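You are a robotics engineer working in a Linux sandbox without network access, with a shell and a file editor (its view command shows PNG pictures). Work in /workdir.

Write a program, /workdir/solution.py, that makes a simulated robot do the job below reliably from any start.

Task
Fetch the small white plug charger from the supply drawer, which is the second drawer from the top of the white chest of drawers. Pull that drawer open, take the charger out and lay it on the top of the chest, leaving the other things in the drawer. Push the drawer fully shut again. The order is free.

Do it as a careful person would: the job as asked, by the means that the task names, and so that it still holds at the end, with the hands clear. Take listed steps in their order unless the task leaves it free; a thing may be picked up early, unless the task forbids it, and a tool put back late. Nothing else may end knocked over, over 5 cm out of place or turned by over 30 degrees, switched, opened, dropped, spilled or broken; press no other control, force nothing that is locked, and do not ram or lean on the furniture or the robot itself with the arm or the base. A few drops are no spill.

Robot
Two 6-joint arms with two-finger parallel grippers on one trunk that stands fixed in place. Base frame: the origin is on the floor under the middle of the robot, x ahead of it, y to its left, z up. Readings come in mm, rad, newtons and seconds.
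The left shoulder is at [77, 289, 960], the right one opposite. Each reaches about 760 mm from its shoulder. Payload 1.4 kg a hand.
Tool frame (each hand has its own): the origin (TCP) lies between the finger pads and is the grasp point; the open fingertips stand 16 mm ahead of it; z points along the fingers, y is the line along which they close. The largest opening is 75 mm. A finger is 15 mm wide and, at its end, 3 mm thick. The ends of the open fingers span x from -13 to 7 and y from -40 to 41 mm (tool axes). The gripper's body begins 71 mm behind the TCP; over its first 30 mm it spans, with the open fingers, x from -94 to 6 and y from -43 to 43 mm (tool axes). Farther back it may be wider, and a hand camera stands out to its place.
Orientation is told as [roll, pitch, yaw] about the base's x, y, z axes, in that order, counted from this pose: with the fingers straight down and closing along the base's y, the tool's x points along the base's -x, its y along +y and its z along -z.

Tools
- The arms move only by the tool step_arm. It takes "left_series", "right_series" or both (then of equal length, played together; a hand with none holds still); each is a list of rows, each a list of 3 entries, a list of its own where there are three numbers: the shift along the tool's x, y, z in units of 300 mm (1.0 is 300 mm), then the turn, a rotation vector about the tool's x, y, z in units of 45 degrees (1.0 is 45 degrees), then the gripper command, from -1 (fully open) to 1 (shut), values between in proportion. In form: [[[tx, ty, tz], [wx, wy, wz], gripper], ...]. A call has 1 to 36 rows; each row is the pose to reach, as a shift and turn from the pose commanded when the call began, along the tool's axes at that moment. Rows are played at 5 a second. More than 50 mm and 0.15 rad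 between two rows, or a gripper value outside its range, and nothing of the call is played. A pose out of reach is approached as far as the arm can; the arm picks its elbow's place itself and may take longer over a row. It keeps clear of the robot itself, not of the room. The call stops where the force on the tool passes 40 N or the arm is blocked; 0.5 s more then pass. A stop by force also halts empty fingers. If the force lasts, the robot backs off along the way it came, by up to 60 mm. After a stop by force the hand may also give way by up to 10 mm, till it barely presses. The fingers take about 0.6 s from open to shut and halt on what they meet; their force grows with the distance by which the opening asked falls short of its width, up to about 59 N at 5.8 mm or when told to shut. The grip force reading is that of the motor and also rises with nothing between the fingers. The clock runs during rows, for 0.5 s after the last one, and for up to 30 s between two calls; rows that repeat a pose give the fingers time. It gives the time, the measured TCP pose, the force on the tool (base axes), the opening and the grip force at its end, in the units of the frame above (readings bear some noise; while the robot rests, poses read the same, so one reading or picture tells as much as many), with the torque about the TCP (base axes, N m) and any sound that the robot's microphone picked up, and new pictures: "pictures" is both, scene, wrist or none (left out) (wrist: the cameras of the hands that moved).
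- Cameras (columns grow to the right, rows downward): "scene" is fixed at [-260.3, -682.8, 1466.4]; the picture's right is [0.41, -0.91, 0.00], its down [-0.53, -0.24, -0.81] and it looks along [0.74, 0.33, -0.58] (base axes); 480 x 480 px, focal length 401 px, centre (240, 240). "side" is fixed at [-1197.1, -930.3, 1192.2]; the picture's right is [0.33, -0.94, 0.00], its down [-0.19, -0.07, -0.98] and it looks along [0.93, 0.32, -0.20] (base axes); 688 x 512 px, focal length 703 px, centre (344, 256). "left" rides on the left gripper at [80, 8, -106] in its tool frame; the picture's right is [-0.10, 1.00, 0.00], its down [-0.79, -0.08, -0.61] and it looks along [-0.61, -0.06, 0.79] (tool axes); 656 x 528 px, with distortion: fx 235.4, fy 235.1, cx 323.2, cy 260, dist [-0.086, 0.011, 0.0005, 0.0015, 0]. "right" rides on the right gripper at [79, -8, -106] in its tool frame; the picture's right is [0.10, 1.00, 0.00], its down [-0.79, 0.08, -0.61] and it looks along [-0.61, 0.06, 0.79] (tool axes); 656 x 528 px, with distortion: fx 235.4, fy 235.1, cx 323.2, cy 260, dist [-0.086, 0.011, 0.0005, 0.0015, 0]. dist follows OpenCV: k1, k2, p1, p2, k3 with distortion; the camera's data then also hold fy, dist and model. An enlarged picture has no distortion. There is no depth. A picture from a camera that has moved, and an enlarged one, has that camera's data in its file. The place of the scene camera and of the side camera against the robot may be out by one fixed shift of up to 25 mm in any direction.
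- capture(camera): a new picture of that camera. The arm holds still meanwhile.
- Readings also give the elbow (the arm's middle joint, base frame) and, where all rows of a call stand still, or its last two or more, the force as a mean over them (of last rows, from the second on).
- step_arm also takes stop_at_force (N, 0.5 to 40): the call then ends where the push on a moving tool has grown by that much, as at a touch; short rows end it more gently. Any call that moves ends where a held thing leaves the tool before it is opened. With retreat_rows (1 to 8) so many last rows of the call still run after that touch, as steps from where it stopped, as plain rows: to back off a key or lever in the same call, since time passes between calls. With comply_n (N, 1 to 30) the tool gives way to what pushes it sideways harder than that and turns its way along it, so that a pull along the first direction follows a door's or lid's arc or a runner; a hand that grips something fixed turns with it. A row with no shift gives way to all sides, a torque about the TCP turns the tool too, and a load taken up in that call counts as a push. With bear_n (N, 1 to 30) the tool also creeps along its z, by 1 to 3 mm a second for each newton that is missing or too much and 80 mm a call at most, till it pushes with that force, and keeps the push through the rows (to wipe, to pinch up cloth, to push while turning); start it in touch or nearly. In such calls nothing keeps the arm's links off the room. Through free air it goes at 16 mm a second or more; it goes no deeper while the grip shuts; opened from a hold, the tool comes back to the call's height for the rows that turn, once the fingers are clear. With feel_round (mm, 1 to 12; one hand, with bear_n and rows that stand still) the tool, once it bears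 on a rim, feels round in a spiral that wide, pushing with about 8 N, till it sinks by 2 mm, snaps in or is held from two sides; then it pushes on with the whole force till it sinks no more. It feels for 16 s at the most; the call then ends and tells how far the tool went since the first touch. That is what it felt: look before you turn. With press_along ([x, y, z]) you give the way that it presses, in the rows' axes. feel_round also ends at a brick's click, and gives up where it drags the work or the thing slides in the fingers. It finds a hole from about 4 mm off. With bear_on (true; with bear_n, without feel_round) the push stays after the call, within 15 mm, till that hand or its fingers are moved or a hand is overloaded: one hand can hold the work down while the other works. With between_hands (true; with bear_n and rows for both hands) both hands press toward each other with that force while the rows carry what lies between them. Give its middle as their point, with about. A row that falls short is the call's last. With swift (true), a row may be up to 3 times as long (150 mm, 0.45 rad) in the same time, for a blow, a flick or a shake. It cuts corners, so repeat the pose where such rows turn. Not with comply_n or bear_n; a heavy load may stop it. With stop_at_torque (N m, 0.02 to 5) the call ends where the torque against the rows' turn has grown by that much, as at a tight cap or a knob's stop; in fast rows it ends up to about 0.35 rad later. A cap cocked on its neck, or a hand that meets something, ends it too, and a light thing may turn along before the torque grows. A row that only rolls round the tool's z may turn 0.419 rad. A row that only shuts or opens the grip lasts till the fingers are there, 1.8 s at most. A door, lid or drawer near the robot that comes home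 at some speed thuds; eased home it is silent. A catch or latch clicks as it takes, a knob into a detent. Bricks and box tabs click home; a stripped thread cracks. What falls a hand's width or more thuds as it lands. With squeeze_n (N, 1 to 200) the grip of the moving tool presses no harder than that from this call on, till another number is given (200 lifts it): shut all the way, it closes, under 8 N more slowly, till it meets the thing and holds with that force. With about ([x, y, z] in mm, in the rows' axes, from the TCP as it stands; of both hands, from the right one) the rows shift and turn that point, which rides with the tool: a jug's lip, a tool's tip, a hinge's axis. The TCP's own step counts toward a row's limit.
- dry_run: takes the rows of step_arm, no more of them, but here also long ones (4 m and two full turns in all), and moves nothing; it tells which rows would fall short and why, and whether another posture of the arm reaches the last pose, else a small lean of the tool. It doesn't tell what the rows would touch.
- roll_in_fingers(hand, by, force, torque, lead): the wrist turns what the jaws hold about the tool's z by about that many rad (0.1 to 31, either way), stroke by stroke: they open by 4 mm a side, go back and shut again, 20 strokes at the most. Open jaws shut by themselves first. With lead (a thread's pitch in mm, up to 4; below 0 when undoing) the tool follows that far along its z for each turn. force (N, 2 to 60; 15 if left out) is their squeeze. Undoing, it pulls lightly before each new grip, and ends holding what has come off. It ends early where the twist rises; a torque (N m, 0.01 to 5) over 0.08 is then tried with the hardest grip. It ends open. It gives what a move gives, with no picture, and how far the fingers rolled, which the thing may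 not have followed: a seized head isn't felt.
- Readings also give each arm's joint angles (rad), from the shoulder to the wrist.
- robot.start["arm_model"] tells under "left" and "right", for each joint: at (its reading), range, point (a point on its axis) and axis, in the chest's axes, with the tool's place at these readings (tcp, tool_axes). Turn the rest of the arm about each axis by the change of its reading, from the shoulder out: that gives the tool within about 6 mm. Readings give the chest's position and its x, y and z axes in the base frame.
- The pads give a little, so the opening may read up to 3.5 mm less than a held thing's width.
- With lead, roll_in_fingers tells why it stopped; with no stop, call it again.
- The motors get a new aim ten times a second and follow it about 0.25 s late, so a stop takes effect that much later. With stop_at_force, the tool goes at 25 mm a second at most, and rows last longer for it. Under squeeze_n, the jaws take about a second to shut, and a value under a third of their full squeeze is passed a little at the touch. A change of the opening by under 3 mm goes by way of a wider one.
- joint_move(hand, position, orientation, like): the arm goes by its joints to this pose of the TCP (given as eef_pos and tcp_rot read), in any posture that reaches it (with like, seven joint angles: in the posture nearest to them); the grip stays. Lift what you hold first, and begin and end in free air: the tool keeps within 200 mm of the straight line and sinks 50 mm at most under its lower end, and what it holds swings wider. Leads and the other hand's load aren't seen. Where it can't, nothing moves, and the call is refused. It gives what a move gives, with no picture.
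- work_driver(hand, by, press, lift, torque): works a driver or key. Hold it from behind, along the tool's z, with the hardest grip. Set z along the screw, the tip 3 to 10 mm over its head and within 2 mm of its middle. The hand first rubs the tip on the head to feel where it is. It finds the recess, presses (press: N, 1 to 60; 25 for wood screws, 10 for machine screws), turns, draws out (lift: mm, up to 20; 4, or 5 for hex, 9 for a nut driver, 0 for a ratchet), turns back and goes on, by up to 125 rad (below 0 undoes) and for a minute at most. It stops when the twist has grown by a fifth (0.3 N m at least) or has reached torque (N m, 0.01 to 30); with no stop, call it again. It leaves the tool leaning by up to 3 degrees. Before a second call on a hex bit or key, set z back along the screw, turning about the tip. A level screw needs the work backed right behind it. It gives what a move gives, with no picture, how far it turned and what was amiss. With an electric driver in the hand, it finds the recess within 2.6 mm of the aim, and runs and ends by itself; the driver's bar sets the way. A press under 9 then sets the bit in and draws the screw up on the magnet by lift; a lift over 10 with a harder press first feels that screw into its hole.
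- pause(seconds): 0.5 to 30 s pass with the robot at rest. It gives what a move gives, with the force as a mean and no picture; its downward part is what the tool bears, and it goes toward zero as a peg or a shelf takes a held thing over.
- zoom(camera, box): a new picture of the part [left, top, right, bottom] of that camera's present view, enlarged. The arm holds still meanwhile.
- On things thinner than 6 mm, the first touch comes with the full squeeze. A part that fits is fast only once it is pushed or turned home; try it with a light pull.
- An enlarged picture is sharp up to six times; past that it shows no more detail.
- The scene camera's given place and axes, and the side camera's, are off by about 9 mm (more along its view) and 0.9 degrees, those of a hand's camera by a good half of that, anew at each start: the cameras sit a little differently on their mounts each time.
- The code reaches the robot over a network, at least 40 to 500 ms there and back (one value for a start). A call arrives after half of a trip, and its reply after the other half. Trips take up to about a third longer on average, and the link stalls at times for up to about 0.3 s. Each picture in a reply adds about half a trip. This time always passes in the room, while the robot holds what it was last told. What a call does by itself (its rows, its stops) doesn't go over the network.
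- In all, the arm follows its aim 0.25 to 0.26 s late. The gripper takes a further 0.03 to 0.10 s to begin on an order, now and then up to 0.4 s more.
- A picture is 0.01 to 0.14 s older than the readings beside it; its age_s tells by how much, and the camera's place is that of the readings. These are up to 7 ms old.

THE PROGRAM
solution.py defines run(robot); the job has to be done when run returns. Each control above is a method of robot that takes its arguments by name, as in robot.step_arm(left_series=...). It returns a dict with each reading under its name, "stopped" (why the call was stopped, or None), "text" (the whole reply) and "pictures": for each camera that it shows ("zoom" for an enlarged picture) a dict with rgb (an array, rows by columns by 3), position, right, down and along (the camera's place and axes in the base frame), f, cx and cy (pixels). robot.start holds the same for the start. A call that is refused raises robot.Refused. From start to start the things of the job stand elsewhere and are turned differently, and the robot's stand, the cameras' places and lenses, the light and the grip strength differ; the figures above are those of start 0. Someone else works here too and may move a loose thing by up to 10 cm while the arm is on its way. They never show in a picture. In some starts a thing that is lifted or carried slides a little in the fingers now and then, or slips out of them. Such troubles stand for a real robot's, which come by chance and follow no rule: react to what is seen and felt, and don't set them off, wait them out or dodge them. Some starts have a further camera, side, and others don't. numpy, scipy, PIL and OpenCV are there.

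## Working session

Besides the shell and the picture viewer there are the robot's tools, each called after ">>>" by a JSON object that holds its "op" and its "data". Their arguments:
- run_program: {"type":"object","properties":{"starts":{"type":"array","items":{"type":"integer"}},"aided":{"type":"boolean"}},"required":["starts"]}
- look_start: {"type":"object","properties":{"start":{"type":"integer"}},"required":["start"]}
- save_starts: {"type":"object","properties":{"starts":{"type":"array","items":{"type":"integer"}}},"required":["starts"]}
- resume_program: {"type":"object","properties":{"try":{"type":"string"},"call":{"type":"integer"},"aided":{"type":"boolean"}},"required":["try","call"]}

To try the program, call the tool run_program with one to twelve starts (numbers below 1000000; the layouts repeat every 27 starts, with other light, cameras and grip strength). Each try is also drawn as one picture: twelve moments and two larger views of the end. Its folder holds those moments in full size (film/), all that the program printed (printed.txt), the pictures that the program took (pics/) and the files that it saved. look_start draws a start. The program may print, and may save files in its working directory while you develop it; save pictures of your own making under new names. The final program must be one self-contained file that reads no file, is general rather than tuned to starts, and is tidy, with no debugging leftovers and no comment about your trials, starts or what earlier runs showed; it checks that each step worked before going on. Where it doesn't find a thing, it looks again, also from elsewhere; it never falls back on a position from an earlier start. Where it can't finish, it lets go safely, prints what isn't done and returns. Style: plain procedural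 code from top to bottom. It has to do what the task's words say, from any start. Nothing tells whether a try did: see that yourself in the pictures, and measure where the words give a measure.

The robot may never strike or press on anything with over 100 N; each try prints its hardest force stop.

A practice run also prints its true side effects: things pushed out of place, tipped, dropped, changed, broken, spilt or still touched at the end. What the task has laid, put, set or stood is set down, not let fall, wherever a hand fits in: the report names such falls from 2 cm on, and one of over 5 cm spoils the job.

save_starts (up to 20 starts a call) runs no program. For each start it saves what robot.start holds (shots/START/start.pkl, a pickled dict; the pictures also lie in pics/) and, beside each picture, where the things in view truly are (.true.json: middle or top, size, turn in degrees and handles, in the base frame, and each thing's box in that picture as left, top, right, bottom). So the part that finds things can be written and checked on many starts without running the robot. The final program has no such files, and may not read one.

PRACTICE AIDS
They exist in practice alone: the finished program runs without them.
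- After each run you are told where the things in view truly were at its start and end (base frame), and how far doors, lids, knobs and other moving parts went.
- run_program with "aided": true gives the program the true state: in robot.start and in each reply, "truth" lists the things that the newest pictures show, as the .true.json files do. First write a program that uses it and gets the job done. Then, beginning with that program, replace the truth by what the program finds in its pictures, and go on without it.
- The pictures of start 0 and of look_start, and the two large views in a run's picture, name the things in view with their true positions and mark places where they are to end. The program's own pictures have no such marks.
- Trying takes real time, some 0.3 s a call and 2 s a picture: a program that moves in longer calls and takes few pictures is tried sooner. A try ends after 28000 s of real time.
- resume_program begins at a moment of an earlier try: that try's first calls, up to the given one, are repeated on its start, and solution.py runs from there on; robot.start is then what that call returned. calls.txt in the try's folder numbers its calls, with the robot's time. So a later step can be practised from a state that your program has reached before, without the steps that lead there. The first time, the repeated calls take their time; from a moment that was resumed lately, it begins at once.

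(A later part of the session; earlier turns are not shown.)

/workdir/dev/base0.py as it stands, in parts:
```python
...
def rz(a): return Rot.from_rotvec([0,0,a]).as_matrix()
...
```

View /workdir/dev/m.png

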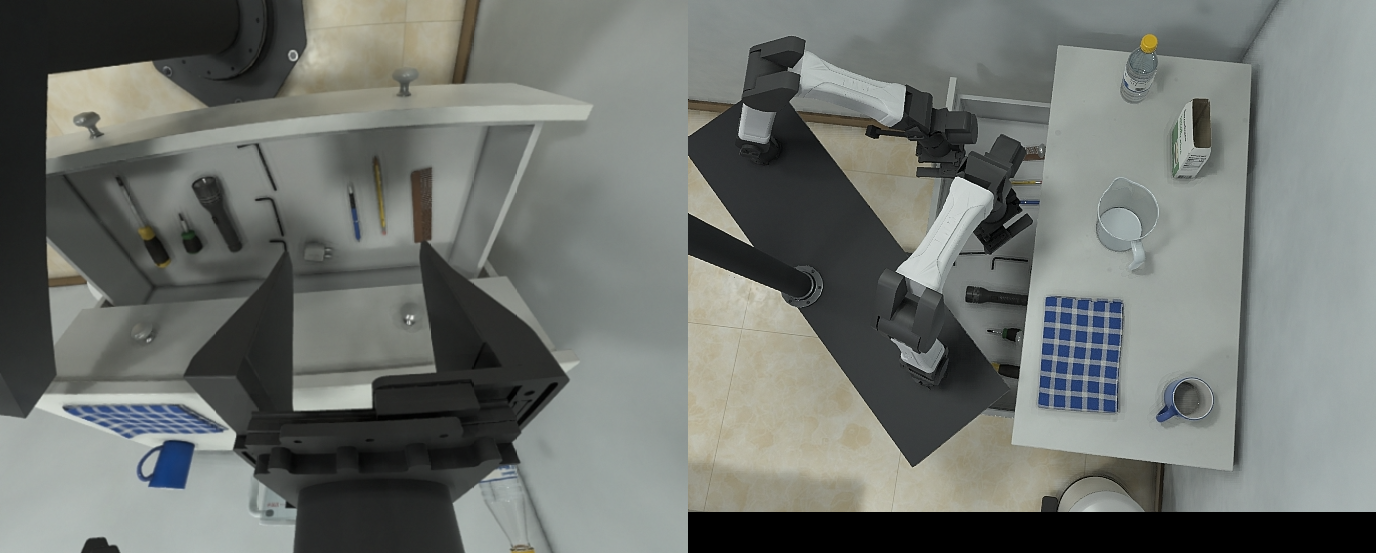

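```bash
cd /workdir/dev; cat > vis0.py <<'E'
from base0 import *
from scipy import ndimage as ndi
from scipy.optimize import least_squares
def unit(v): return v/np.linalg.norm(v,axis=-1,keepdims=True)
def cam_axes(pic): 
    u,_,vt=np.linalg.svd(np.array([pic['right'],pic['down'],pic['along']]).T); return u@vt
def to_pixels(pic,c):
    z=np.maximum(c[...,2],1e-3); x,y=c[...,0]/z,c[...,1]/z
    if 'dist' in pic:
        k1,k2,p1,p2,k3=pic['dist']; r2=x*x+y*y; g=1+r2*(k1+r2*(k2+r2*k3))
        x,y=x*g+2*p1*x*y+p2*(r2+2*x*x), y*g+p1*(r2+2*y*y)+2*p2*x*y
    return np.stack([x*pic['f']+pic['cx'],y*pic.get('fy',pic['f'])+pic['cy']],-1)
def to_rays(pic,uv):
    uv=np.asarray(uv,float).reshape(-1,2); f=np.array([pic['f'],pic.get('fy',pic['f'])])
    c=np.c_[(uv-[pic['cx'],pic['cy']])/f,np.ones(len(uv))]
    for _ in range(12 if 'dist' in pic else 0): c[:,:2]+=(uv-to_pixels(pic,c))/f*1.1
    return unit(c)
def gray(pic): return pic['rgb'].astype(np.float32).mean(2)
def ridge_lines(pic):
    g=gray(pic); L=np.log(g+8)
    s=1.2
    xx=ndi.gaussian_filter(L,s,order=(0,2));yy=ndi.gaussian_filter(L,s,order=(2,0));xy=ndi.gaussian_filter(L,s,order=(1,1))
    lam=(xx+yy)/2+np.hypot((xx-yy)/2,xy); ang=0.5*np.arctan2(2*xy,xx-yy)
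    v,u=np.nonzero(lam>0.008); nx,ny=np.cos(ang[v,u]),np.sin(ang[v,u])
    Ls=ndi.gaussian_filter(L,0.8)
    at=lambda im,k: ndi.map_coordinates(im,[v+k*ny,u+k*nx],order=1,mode='nearest')
    a,b,c=at(lam,-1),lam[v,u],at(lam,1)
    s1,s2=at(Ls,-4.5),at(Ls,4.5); depth=np.minimum(s1,s2)-Ls[v,u]
    ok=(b>=a)&(b>c)&(depth>0.03)&(np.minimum(s1,s2)>np.log(np.percentile(g,70)*0.45+8))
    off=0.5*(a-c)/np.minimum(a-2*b+c,-1e-9)
    pts=np.c_[u+off*nx,v+off*ny][ok]
    m=np.zeros(g.shape,np.uint8); m[v[ok],u[ok]]=1
    lab=ndi.label(cv2.dilate(m,np.ones((3,3),np.uint8)),np.ones((3,3)))[0][v[ok],u[ok]]
    rays=to_rays(pic,pts); lines=[]
    rng=np.random.default_rng(0)
    for k in np.nonzero(np.bincount(lab)>=20)[0]:
        r=rays[lab==k]
        i=rng.integers(len(r),size=(2,30)); n=np.cross(r[i[0]],r[i[1]]); n=unit(n[np.linalg.norm(n,axis=1)>1e-3])
        inl=np.abs(r@n.T)<1.0/pic['f']; r=r[inl[:,inl.sum(0).argmax()]]
        if len(r)>=20: lines.append((np.linalg.svd(r,full_matrices=False)[2][2],r))
    return lines
if __name__=='__main__':
    import sys
    ims=[]
    for f,c in [('../runs/004_start0/v1.pkl','left'),('../runs/006_start9/w1.pkl','left'),('../shots/13/start.pkl','left'),('../shots/17/start.pkl','left'),('../shots/8/start.pkl','left'),('../shots/13/start.pkl','right')]:
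        pic=pickle.load(open(f,'rb'))['pictures'][c]; im=pic['rgb'][:,:,::-1].copy()
        for n,r in ridge_lines(pic):
            col=[int(x) for x in np.random.randint(0,255,3)]; col[np.random.randint(3)]=255
            for p in to_pixels(pic,r): im[int(round(p[1]))%528,int(round(p[0]))%656]=(0,0,255)
        ims.append(im)
    cv2.imwrite('m.png',np.vstack([np.hstack(ims[:3]),np.hstack(ims[3:])]))
E
time python3 vis0.py
```

```text
real	0m1.003s
user	0m0.980s
sys	0m0.139s
```

View /workdir/dev/m.png

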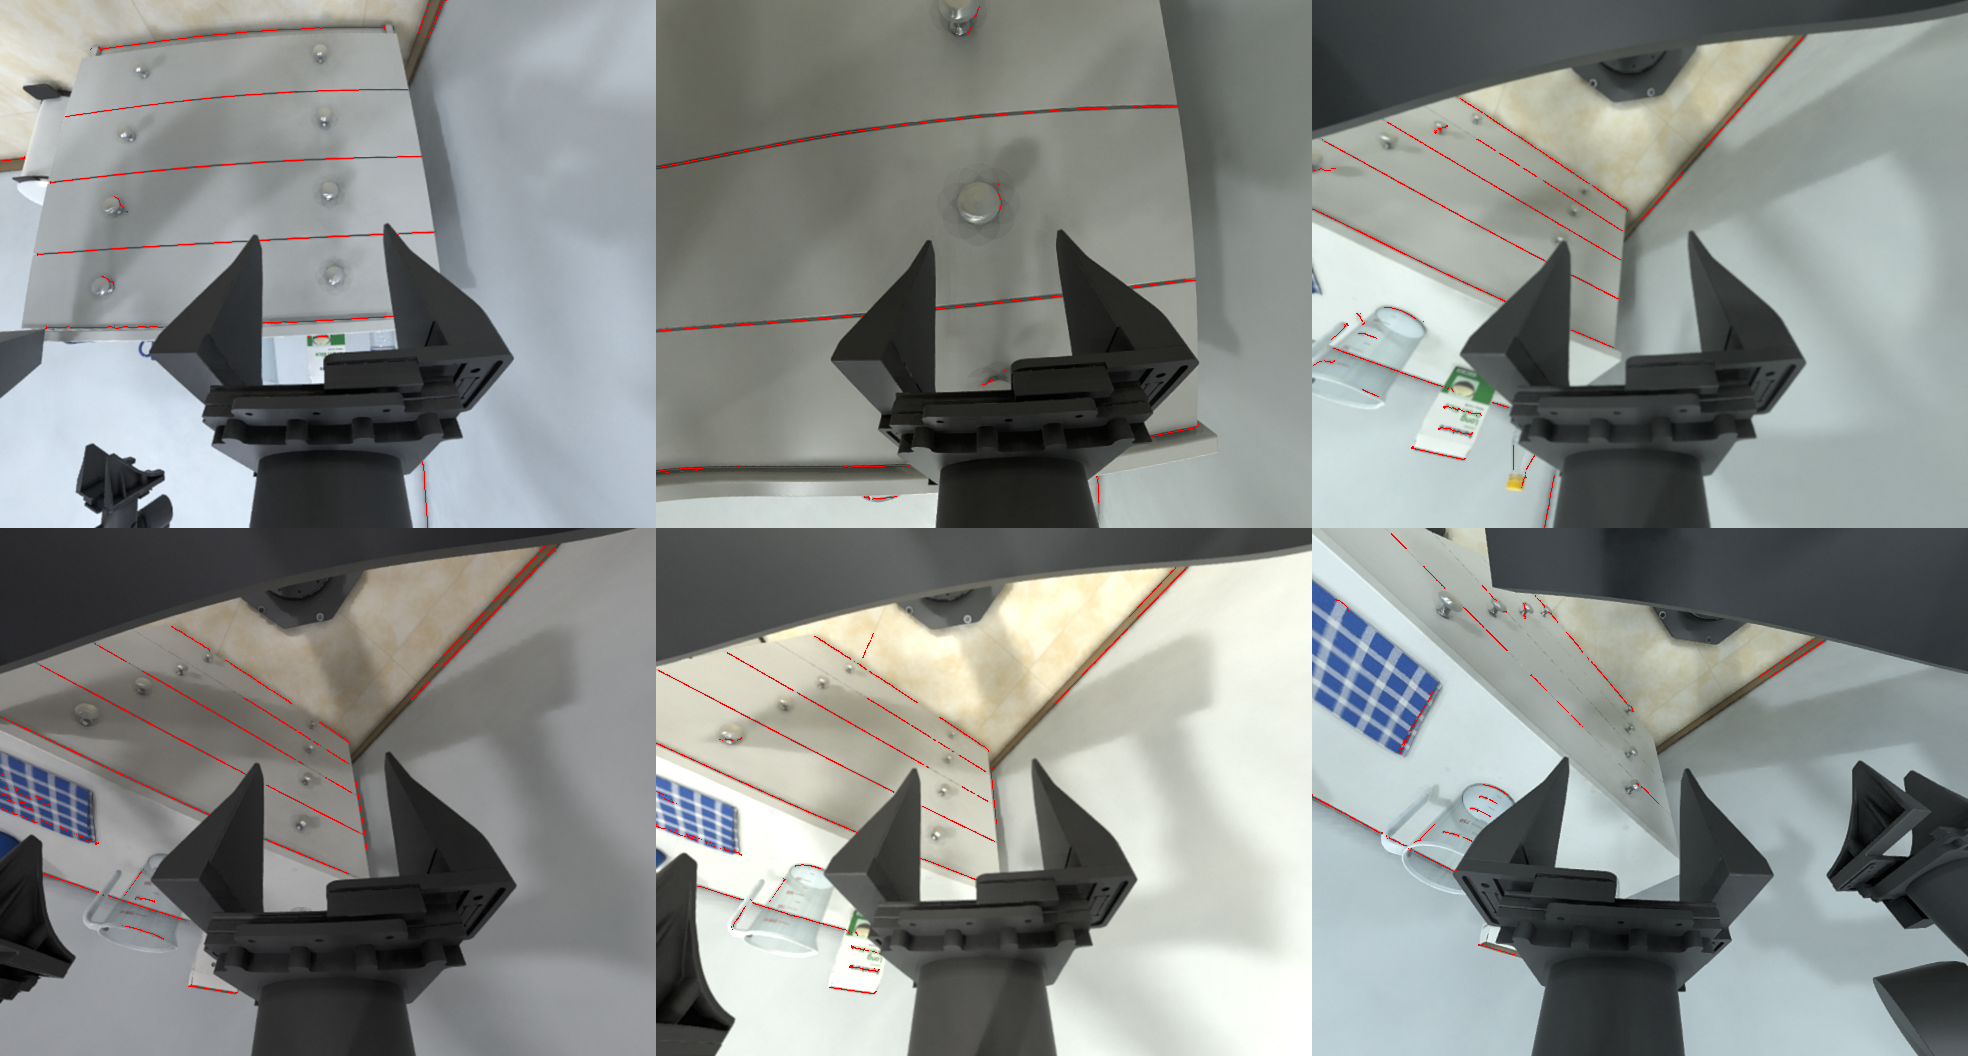

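```bash
cd /workdir/dev; cat > b0.py <<'E'
from vis0 import *
pic=pickle.load(open('../runs/004_start0/v1.pkl','rb'))['pictures']['left']
Rch=rz(np.pi/4); org=Rch@np.array([149.9,-423.6,0])   # origin in knob plane
kp=np.array([(334,275),(330,190),(324,116),(320,50),(102,287),(111,206),(126,134),(141,71)],float)
ends=np.array([(434,232),(421,156),(408,89),(37,254),(50,183),(65,116)],float)
lines=ridge_lines(pic)
R=Rch.T@cam_axes(pic); p=Rch.T@(pic['position']-org)
def res(x,show=False):
    Rc=Rot.from_rotvec(x[:3]).as_matrix()@R; pc=p+x[3:6]
    z1,z2,z3,k4,pr,w=x[6:]
    K=np.array([[s*227,0,z] for s in (1,-1) for z in (715,547,366,k4)])
    E=np.array([[s*w,-pr,z] for s in (1,-1) for z in (z1,z2,z3)])
    out=[(to_pixels(pic,(K-pc)@Rc)-kp).ravel(),(to_pixels(pic,(E-pc)@Rc)-ends).ravel()]
    for n,r in lines:
        if len(r)<60: continue
        d=r@Rc.T; X=pc+d*((-pr-pc[1])/d[:,1])[:,None]
        if show: print(len(r),X[0].round(1),X[-1].round(1))
        for z in (z1,z2,z3):
            if abs(np.median(X[:,2])-z)<25 and len(r)>100: out.append((X[::20,2]-z)*0.5)
    return np.concatenate(out)
x0=np.r_[0,0,0,0,0,0,635,458,270,170,25,430.]
l0=lines; lines=[]
x=least_squares(res,x0).x; lines=l0
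x=least_squares(res,x).x
print(np.degrees(x[:3]),x[3:],res(x,True).round(1))
E
python3 b0.py
```

```text
305 [360.4 -25.3  40.4] [-390.3  -25.3   42.3]
346 [440.8 -25.3 262.6] [-431.   -25.3  265.2]
379 [383.  -25.3 456.2] [-437.1  -25.3  458. ]
126 [305.5 -25.3 632.6] [102.5 -25.3 632.8]
212 [ 27.2 -25.3 632.5] [-433.8  -25.3  634.7]
130 [318.1 -25.3 794.9] [111.7 -25.3 795.1]
123 [-217.   -25.3  791.4] [-364.7  -25.3  797.2]
67 [ 366.8  -25.3 1061.7] [ 368.2  -25.3 1178.2]
[ 4.212  1.307 -0.689] [ 17.595   3.022  -2.982 632.376 455.836 265.411 171.901  25.257 437.947] [ 0.3  0.7 -0.9  1.1  0.2 -0.1  0.1  2.2  0.2 -0.5  1.4  0.  -0.5 -1.4 -1.3 -2.5 -0.4 -0.4  0.1 -0.1  0.3 -0.1 -1.5 -0.1 -0.1 -0.8  1.6  0.1 -1.4  0.7  0.5  0.4  0.3
  0.2 -0.   0.2  0.5 -0.1 -0.2 -0.2 -0.1  0.2 -0.  -0.4 -0.5 -0.4  0.2  0.2  0.3  0.5  0.2 -0.1 -0.1 -0.1 -0.1  0.  -0.   0.  -0.2 -0.3 -0.3 -0.4 -0.2 -0.1 -0.   0.1
 -0.1 -0.1  0.  -0.1 -0.1  0.2  0.1 -0.   0.   0.1  0.3  0.2 -0.4 -0.1 -0.2 -0.1 -0. ]
```

```bash
cd /workdir/dev; cat > p_kin.py <<'E'
# ---------------------------------------------------------------- the robot (mm, rad)

HANDS = ("left", "right")
ARM_BASE = {"left": np.array([60.0, 300.0, 960.0]), "right": np.array([60.0, -300.0, 960.0])}
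SHOULDER_OUT, UPPER_ARM, FOREARM, FOREARM_BEND, WRIST_LINK = 20.0, 264.0, 252.2, 0.2402, 74.0
WRIST_TO_TCP = np.array([44.0, 0.0, 166.3])
JOINT_LOW = np.array([-2.3, -1.536, 0.30, -1.536, -1.536, -2.059])
JOINT_HIGH = np.array([2.3, 2.059, 3.054, 1.536, 1.536, 2.059])
FINGERS_DOWN = np.diag([-1.0, 1.0, -1.0])
OPENING = 75.0
BEAM = np.array([[-75.0, -440.0, 797.0], [166.0, 440.0, 872.0]])
COLUMN_RADIUS, MAST_RADIUS = 88.0, 32.0
UP = np.array([0.0, 0.0, 1.0])


def unit(v):
    return v / np.maximum(np.linalg.norm(v, axis=-1, keepdims=True), 1e-12)


def turn(axis, angle):
    """Rotation matrices about the x, y or z axis."""
    angle = np.asarray(angle, float)
    vectors = angle.reshape(-1, 1) * np.eye(3)["xyz".index(axis)]
    return Rot.from_rotvec(vectors).as_matrix().reshape(angle.shape + (3, 3))


def pose(position, axes):
    """4 x 4 poses from positions and axes, broadcast against each other."""
    position, axes = np.asarray(position, float), np.asarray(axes, float)
    result = np.zeros(np.broadcast_shapes(position.shape[:-1], axes.shape[:-2]) + (4, 4))
    result[..., :3, :3], result[..., :3, 3], result[..., 3, 3] = axes, position, 1.0
    return result


def shifted(poses, shift):
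    return pose(poses[..., :3, 3] + shift, poses[..., :3, :3])


def apply(frame, points):
    return np.asarray(points, float) @ frame[:3, :3].T + frame[:3, 3]


def between(a, b, shares):
    """Poses on the straight way from a to b."""
    shares = np.asarray(shares, float)[:, None]
    spin = Rot.from_matrix(a[:3, :3].T @ b[:3, :3]).as_rotvec()
    return pose(a[:3, 3] + shares * (b[:3, 3] - a[:3, 3]), a[:3, :3] @ Rot.from_rotvec(shares * spin).as_matrix())


def apart(a, b):
    """Distance and angle between two poses."""
    return np.linalg.norm(a[:3, 3] - b[:3, 3]), Rot.from_matrix(a[:3, :3].T @ b[:3, :3]).magnitude()


def joints_for(hand, poses):
    """Elbow-up joint angles for tool poses, and how much farther the arm could stretch."""
    axes = poses[..., :3, :3]
    wrist = poses[..., :3, 3] - axes @ WRIST_TO_TCP - ARM_BASE[hand]
    heading = np.arctan2(wrist[..., 1], wrist[..., 0])
    local = turn("z", -heading) @ axes
    pitch = np.arctan2(local[..., 0, 2], local[..., 2, 2]) % (2 * np.pi)
    out = np.hypot(wrist[..., 0], wrist[..., 1]) - SHOULDER_OUT - WRIST_LINK * np.sin(pitch)
    up = wrist[..., 2] - WRIST_LINK * np.cos(pitch)
    span = np.hypot(out, up)
    bend = np.arccos(np.clip((span ** 2 - UPPER_ARM ** 2 - FOREARM ** 2) / (2 * UPPER_ARM * FOREARM), -1, 1))
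    shoulder = np.arctan2(out, up) - np.arctan2(FOREARM * np.sin(bend), UPPER_ARM + FOREARM * np.cos(bend))
    elbow = bend + FOREARM_BEND
    joints = np.stack([heading, shoulder, elbow, pitch - shoulder - elbow,
                       -np.arcsin(np.clip(local[..., 1, 2], -1, 1)),
                       np.arctan2(local[..., 1, 0], local[..., 1, 1])], -1)
    return joints, UPPER_ARM + FOREARM - span


def arm_frames(hand, joints):
    """Poses of the upper arm, the forearm, the wrist link and the tool."""
    q = np.moveaxis(np.asarray(joints, float), -1, 0)
    heading = turn("z", q[0])
    upper = pose(ARM_BASE[hand] + heading[..., 0] * SHOULDER_OUT, heading @ turn("y", q[1]))
    fore = upper @ pose([0, 0, UPPER_ARM], turn("y", q[2]))
    wrist = fore @ pose(FOREARM * np.array([-np.sin(FOREARM_BEND), 0, np.cos(FOREARM_BEND)]), turn("y", q[3]))
    tool = wrist @ pose([0, 0, WRIST_LINK], turn("x", q[4]) @ turn("z", q[5])) @ pose(WRIST_TO_TCP, np.eye(3))
    return upper, fore, wrist, tool


def arm_balls(hand, joints, gap):
    """Balls that cover the arm: centres, radii and parts (0 upper arm ... 3 gripper, 4 fingers, 5 their tips)."""
    g = gap / 2
    parts = [[(0, 0, z, 36) for z in (90, 135, 180, 225)] + [(0, 0, 264, 44)],
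             [(-45, 0, 25, 36)] + [(-60, 0, z, 32) for z in (65, 105, 145, 185, 215)],
             [(0, 0, 0, 36), (0, 0, 35, 36), (-40, 0, 70, 37), (-62, 0, 72, 33)],
             [(-44, 0, z, 30) for z in (-110, -135, -160, -185)] + [(93, 0, -124, 23), (55, 0, -130, 8), (20, 0, -130, 8)]
             + [(x, y, -84, 13) for x in (-5, -44, -83) for y in (-31, 0, 31)] + [(-82, 0, -110, 15)],
             [(x, s * (g + y), z, r) for s in (-1, 1) for x, y, z, r in
              ((-3, 14, -64, 11), (-44, 14, -62, 11), (-85, 14, -64, 10), (0, 8, -38, 7), (-50, 7, -38, 7))],
             [(x, s * (g + y), z, r) for s in (-1, 1) for x, y, z, r in
              ((3, 4, -14, 4), (-32, 4, -14, 4), (4, 2, 13, 3), (-9, 2, 13, 3))]]
    frames = arm_frames(hand, joints)
    centres = []
    for index, balls in enumerate(parts):
        frame = frames[min(index, 3)]
        centres.append(np.array(balls, float)[:, :3] @ np.swapaxes(frame[..., :3, :3], -1, -2) + frame[..., None, :3, 3])
    radii = np.array([ball[3] for balls in parts for ball in balls], float)
    return np.concatenate(centres, -2), radii, np.repeat(np.arange(len(parts)), [len(balls) for balls in parts])


def box_distance(points, box):
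    outside = np.maximum(box[0] - points, points - box[1])
    return np.linalg.norm(np.maximum(outside, 0), axis=-1) + np.minimum(outside.max(-1), 0)


def clearance(hand, joints, gap, room, last_part=5):
    """Least distance of the arm, up to the given part, from the room and from the robot itself."""
    centres, radii, part = arm_balls(hand, joints, gap)
    free = box_distance(centres, BEAM)
    post = np.where(centres[..., 2] < BEAM[0, 2], COLUMN_RADIUS, MAST_RADIUS)
    free = np.minimum(free, np.hypot(centres[..., 0], centres[..., 1]) - post)
    in_chest = apply(np.linalg.inv(room["chest"]), centres)
    for box in room["boxes"]:
        free = np.minimum(free, box_distance(in_chest, box))
    for centre, radius in room["other arm"]:
        free = np.minimum(free, np.linalg.norm(centres - centre, axis=-1) - radius - 15)
    own = [(centres[..., i:i + 1, :], radii[i]) for i in np.flatnonzero(part == 0)[:3]]
    for centre, radius in own + [(ARM_BASE[hand] - [0, 0, z], 45) for z in (0, 55)]:
        free = np.where(part >= 3, np.minimum(free, np.linalg.norm(centres - centre, axis=-1) - radius), free)
    return (free - radii)[..., part <= last_part].min(-1)


def joint_margin(joints):
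    return np.minimum(joints - JOINT_LOW, JOINT_HIGH - joints).min(-1)


def ease(hand, poses, gap, room, last_part=5):
    """How much room tool poses leave, in mm: the least of clearance, spare reach and spare joint travel."""
    joints, spare = joints_for(hand, poses)
    result = np.minimum(spare, joint_margin(joints) * 160)
    possible = result > 0
    if possible.any():
        result[possible] = np.minimum(result[possible], clearance(hand, joints[possible], gap, room, last_part))
    return result
E
cat > p_chest.py <<'E'
# ---------------------------------------------------------------- the furniture (mm)
# Chest frame: origin on the floor under the middle of the drawer fronts,
# x along the fronts, y out of them, z up.

HALF_WIDTH, CHEST_DEPTH, TOP_HEIGHT, TOP_UNDERSIDE, TOP_OVERHANG = 436.0, 432.0, 820.0, 797.0, 6.0
SEAM_HEIGHTS = (634.0, 458.0, 268.0)
KNOB_HEIGHTS, KNOB_OFFSET, KNOB_OUT, KNOB_RADIUS = (715.0, 547.0, 366.0, 172.0), 227.0, 24.0, 17.5
DRAWER_TRAVEL, DRAWER_FLOOR, FRONT_THICKNESS, DRAWER_HALF_WIDTH, DRAWER_DEPTH = 343.0, 493.0, 20.0, 370.0, 370.0
CHARGER = np.array([45.0, 36.0, 24.0])


def chest_boxes(opening, things=None):
    """Boxes that the arms keep out of, with the supply drawer out by the given distance."""
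    w, far, front = HALF_WIDTH + 8, 2000.0, opening - FRONT_THICKNESS
    low, high = SEAM_HEIGHTS[1], SEAM_HEIGHTS[0]
    boxes = [[(-w, -CHEST_DEPTH, high), (w, 0, TOP_HEIGHT)], [(-w, -CHEST_DEPTH, 0), (w, 0, low)],
             [(-w, -CHEST_DEPTH, TOP_UNDERSIDE), (w, TOP_OVERHANG, TOP_HEIGHT)],
             [(-w, front, low), (w, opening, high)], [(-w, -CHEST_DEPTH, low), (w, front, DRAWER_FLOOR)],
             [(-w, -CHEST_DEPTH, low), (-DRAWER_HALF_WIDTH, front, high)],
             [(DRAWER_HALF_WIDTH, -CHEST_DEPTH, low), (w, front, high)],
             [(-w, -CHEST_DEPTH, low), (w, opening - DRAWER_DEPTH, high)],
             [(w + 40, -far, 0), (far, far, far)], [(-far, -far, 0), (far, -CHEST_DEPTH, far)]]
    for x in (-KNOB_OFFSET, KNOB_OFFSET):
        for row, z in enumerate(KNOB_HEIGHTS[:3]):
            y = opening if row == 1 else 0.0
            boxes.append([(x - 15, y, z - 15), (x + 15, y + KNOB_OUT + 7, z + 15)])
    if things is None:
        things = [[(-w, -CHEST_DEPTH, TOP_HEIGHT), (w, -60, TOP_HEIGHT + 230)]]
    return np.array(boxes + list(things), float)
E
cat > head.py <<'E'
import numpy as np, cv2
from scipy import ndimage as ndi
from scipy.optimize import least_squares
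from scipy.spatial.transform import Rotation as Rot
E
cat head.py p_kin.py p_chest.py > lib.py
cat > t_knob.py <<'E'
from lib import *
import pickle,time,sys
np.set_printoptions(precision=2,suppress=True,linewidth=170)
d=pickle.load(open('../shots/13/start.pkl','rb'))
for h in HANDS:
    T=pose(d[h+'_eef_pos'],Rot.from_euler('xyz',d[h+'_tcp_rot']).as_matrix()@FINGERS_DOWN)
    q,sp=joints_for(h,T); print(q,d[h+'_joint angles'],apart(arm_frames(h,q)[3],T))
sys.path.insert(0,'..'); import g0
print(g0.atz(g0.P(9,'side'),114,287,868))
KN=[(566,-33),(566,-104),(602,-69),(602,2),(496,-245),(531,-69)]
def chest_of(k):
    R=turn('z',np.pi/4); return pose(np.r_[k,0]-R@[KNOB_OFFSET,KNOB_OUT,0],R)
def knob_axes(psi,phi,flip):
    # approach leans by phi from the front's normal; psi=0 comes from above
    return turn('y',psi)@turn('x',phi)@np.array([[0,1,0],[0,0,-1],[-1,0,0.]])@turn('z',flip*np.pi)
if __name__=='__main__':
  print(knob_axes(0,0.5,0))
  for k in KN:
    C=chest_of(k)
    for h in HANDS:
      for side in (1,-1):
        psi=np.radians(np.arange(-180,180,10))[:,None,None]; phi=np.radians([0,10,20,28,34,40,46,52])[None,:,None]; flip=np.array([0,1])[None,None,:]
        A=knob_axes(psi,phi,flip)
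        out=[]
        for op in (0,110,220,340):
            room={'chest':C,'boxes':chest_boxes(op),'other arm':[]}
            T=C@pose([side*KNOB_OFFSET,KNOB_OUT+op,547],A)
            e=ease(h,T,40,room,3); out.append(e)
        out=np.array(out); out[0][:,6:]=-99
        e=out.max(2).min(0); i,j=np.unravel_index(e.argmax(),e.shape)
        if e.max()>-15: print(k,h,side,'ease',e.max().round(1),'psi',np.degrees(psi[i,0,0]).round(),'flip',j,'phi',np.degrees(phi.ravel())[out[:,i,:,j].argmax(1)],out[:,i,:,j].max(1))
E
time python3 t_knob.py
```

```text
[-0.89  0.54  1.12  1.47  0.01 -0.89] [0.892, 0.545, 0.0, 1.121, 1.47, 1.564, 0.887] (np.float64(1.7724445460866067e-13), 3.6895946184054826e-16)
[ 0.03 -0.07  1.68  1.53 -0.01  0.03] [0.026, -0.075, 0.0, 1.682, 1.529, 1.566, 0.026] (np.float64(2.5421149729252077e-13), 3.176900389859976e-16)Traceback (most recent call last):
  File "/workdir/dev/t_knob.py", line 9, in <module>
    print(g0.atz(g0.P(9,'side'),114,287,868))
                 ~~~~^^^^^^^^^^
  File "/workdir/dev/../g0.py", line 3, in P
    def P(s,c): return pickle.load(open(f'shots/{s}/start.pkl','rb'))['pictures'][c]
                                   ~~~~^^^^^^^^^^^^^^^^^^^^^^^^^^^^^
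FileNotFoundError: [Errno 2] No such file or directory: 'shots/9/start.pkl'

real	0m0.855s
user	0m0.634s
sys	0m0.151s
```

```bash
cd /workdir/dev; sed -i "s#open(f'shots#open(f'/workdir/shots#" ../g0.py; time python3 t_knob.py
```

```text
[-0.89  0.54  1.12  1.47  0.01 -0.89] [0.892, 0.545, 0.0, 1.121, 1.47, 1.564, 0.887] (np.float64(1.7724445460866067e-13), 3.6895946184054826e-16)
[ 0.03 -0.07  1.68  1.53 -0.01  0.03] [0.026, -0.075, 0.0, 1.682, 1.529, 1.566, 0.026] (np.float64(2.5421149729252077e-13), 3.176900389859976e-16)
[-46.2 -13.7 868. ]
[[ 0.   1.   0. ]
 [ 0.5  0.  -0.9]
 [-0.9  0.  -0.5]]
(566, -33) left 1 ease 27.7 psi 10.0 flip 0 phi [28. 28. 34. 40.] [29.8 48.3 37.4 27.7]
(566, -33) right 1 ease -9.6 psi -60.0 flip 0 phi [40. 40. 52. 52.] [15.7 10.6 -2.7 -9.6]
(566, -33) right -1 ease -2.9 psi 50.0 flip 0 phi [28. 40. 28. 52.] [42.3 22.  -2.9 -1.9]
(566, -104) left 1 ease 3.7 psi 0.0 flip 0 phi [28. 28. 34. 46.] [ 3.7 45.9 36.3 22. ]
(566, -104) right 1 ease -5.2 psi -20.0 flip 0 phi [28. 34. 40. 52.] [33.1 35.5 23.1 -5.2]
(566, -104) right -1 ease -3.1 psi 50.0 flip 0 phi [34. 34. 28. 52.] [34.2 28.6 -2.6 -3.1]
(602, -69) left 1 ease -5.5 psi -10.0 flip 0 phi [20. 28. 34. 46.] [-5.5 44.6 38.8 19.9]
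(602, -69) right 1 ease -2.7 psi -40.0 flip 0 phi [34. 34. 40. 52.] [26.6 29.3 22.  -2.7]
(602, -69) right -1 ease -2.7 psi 50.0 flip 0 phi [28. 34. 52. 40.] [40.5 34.2 -2.7 -2. ]
(602, 2) left 1 ease 27.4 psi 0.0 flip 0 phi [28. 28. 34. 40.] [27.4 48.2 42.3 33.5]
(602, 2) left -1 ease -10.2 psi 10.0 flip 0 phi [28.  0. 10. 10.] [ -9.6 -10.2  -2.3 -10.2]
(602, 2) right 1 ease -12.8 psi -60.0 flip 0 phi [40. 46. 40. 52.] [ -3.5   0.3 -10.4 -12.8]
(602, 2) right -1 ease -12.5 psi 40.0 flip 0 phi [28. 34. 34. 52.] [ 46.2  26.   -6.8 -12.5]
(496, -245) right 1 ease 11.9 psi 10.0 flip 0 phi [20. 20. 34. 52.] [47.9 49.4 32.8 11.9]
(531, -69) left 1 ease 22.0 psi 30.0 flip 0 phi [34. 28. 34. 40.] [23.4 43.  34.  22. ]
(531, -69) right -1 ease -2.7 psi 70.0 flip 0 phi [34. 52. 20. 52.] [22.3 -2.7 -0.2 -1.5]
real	0m0.836s
user	0m0.966s
sys	0m0.065s
```

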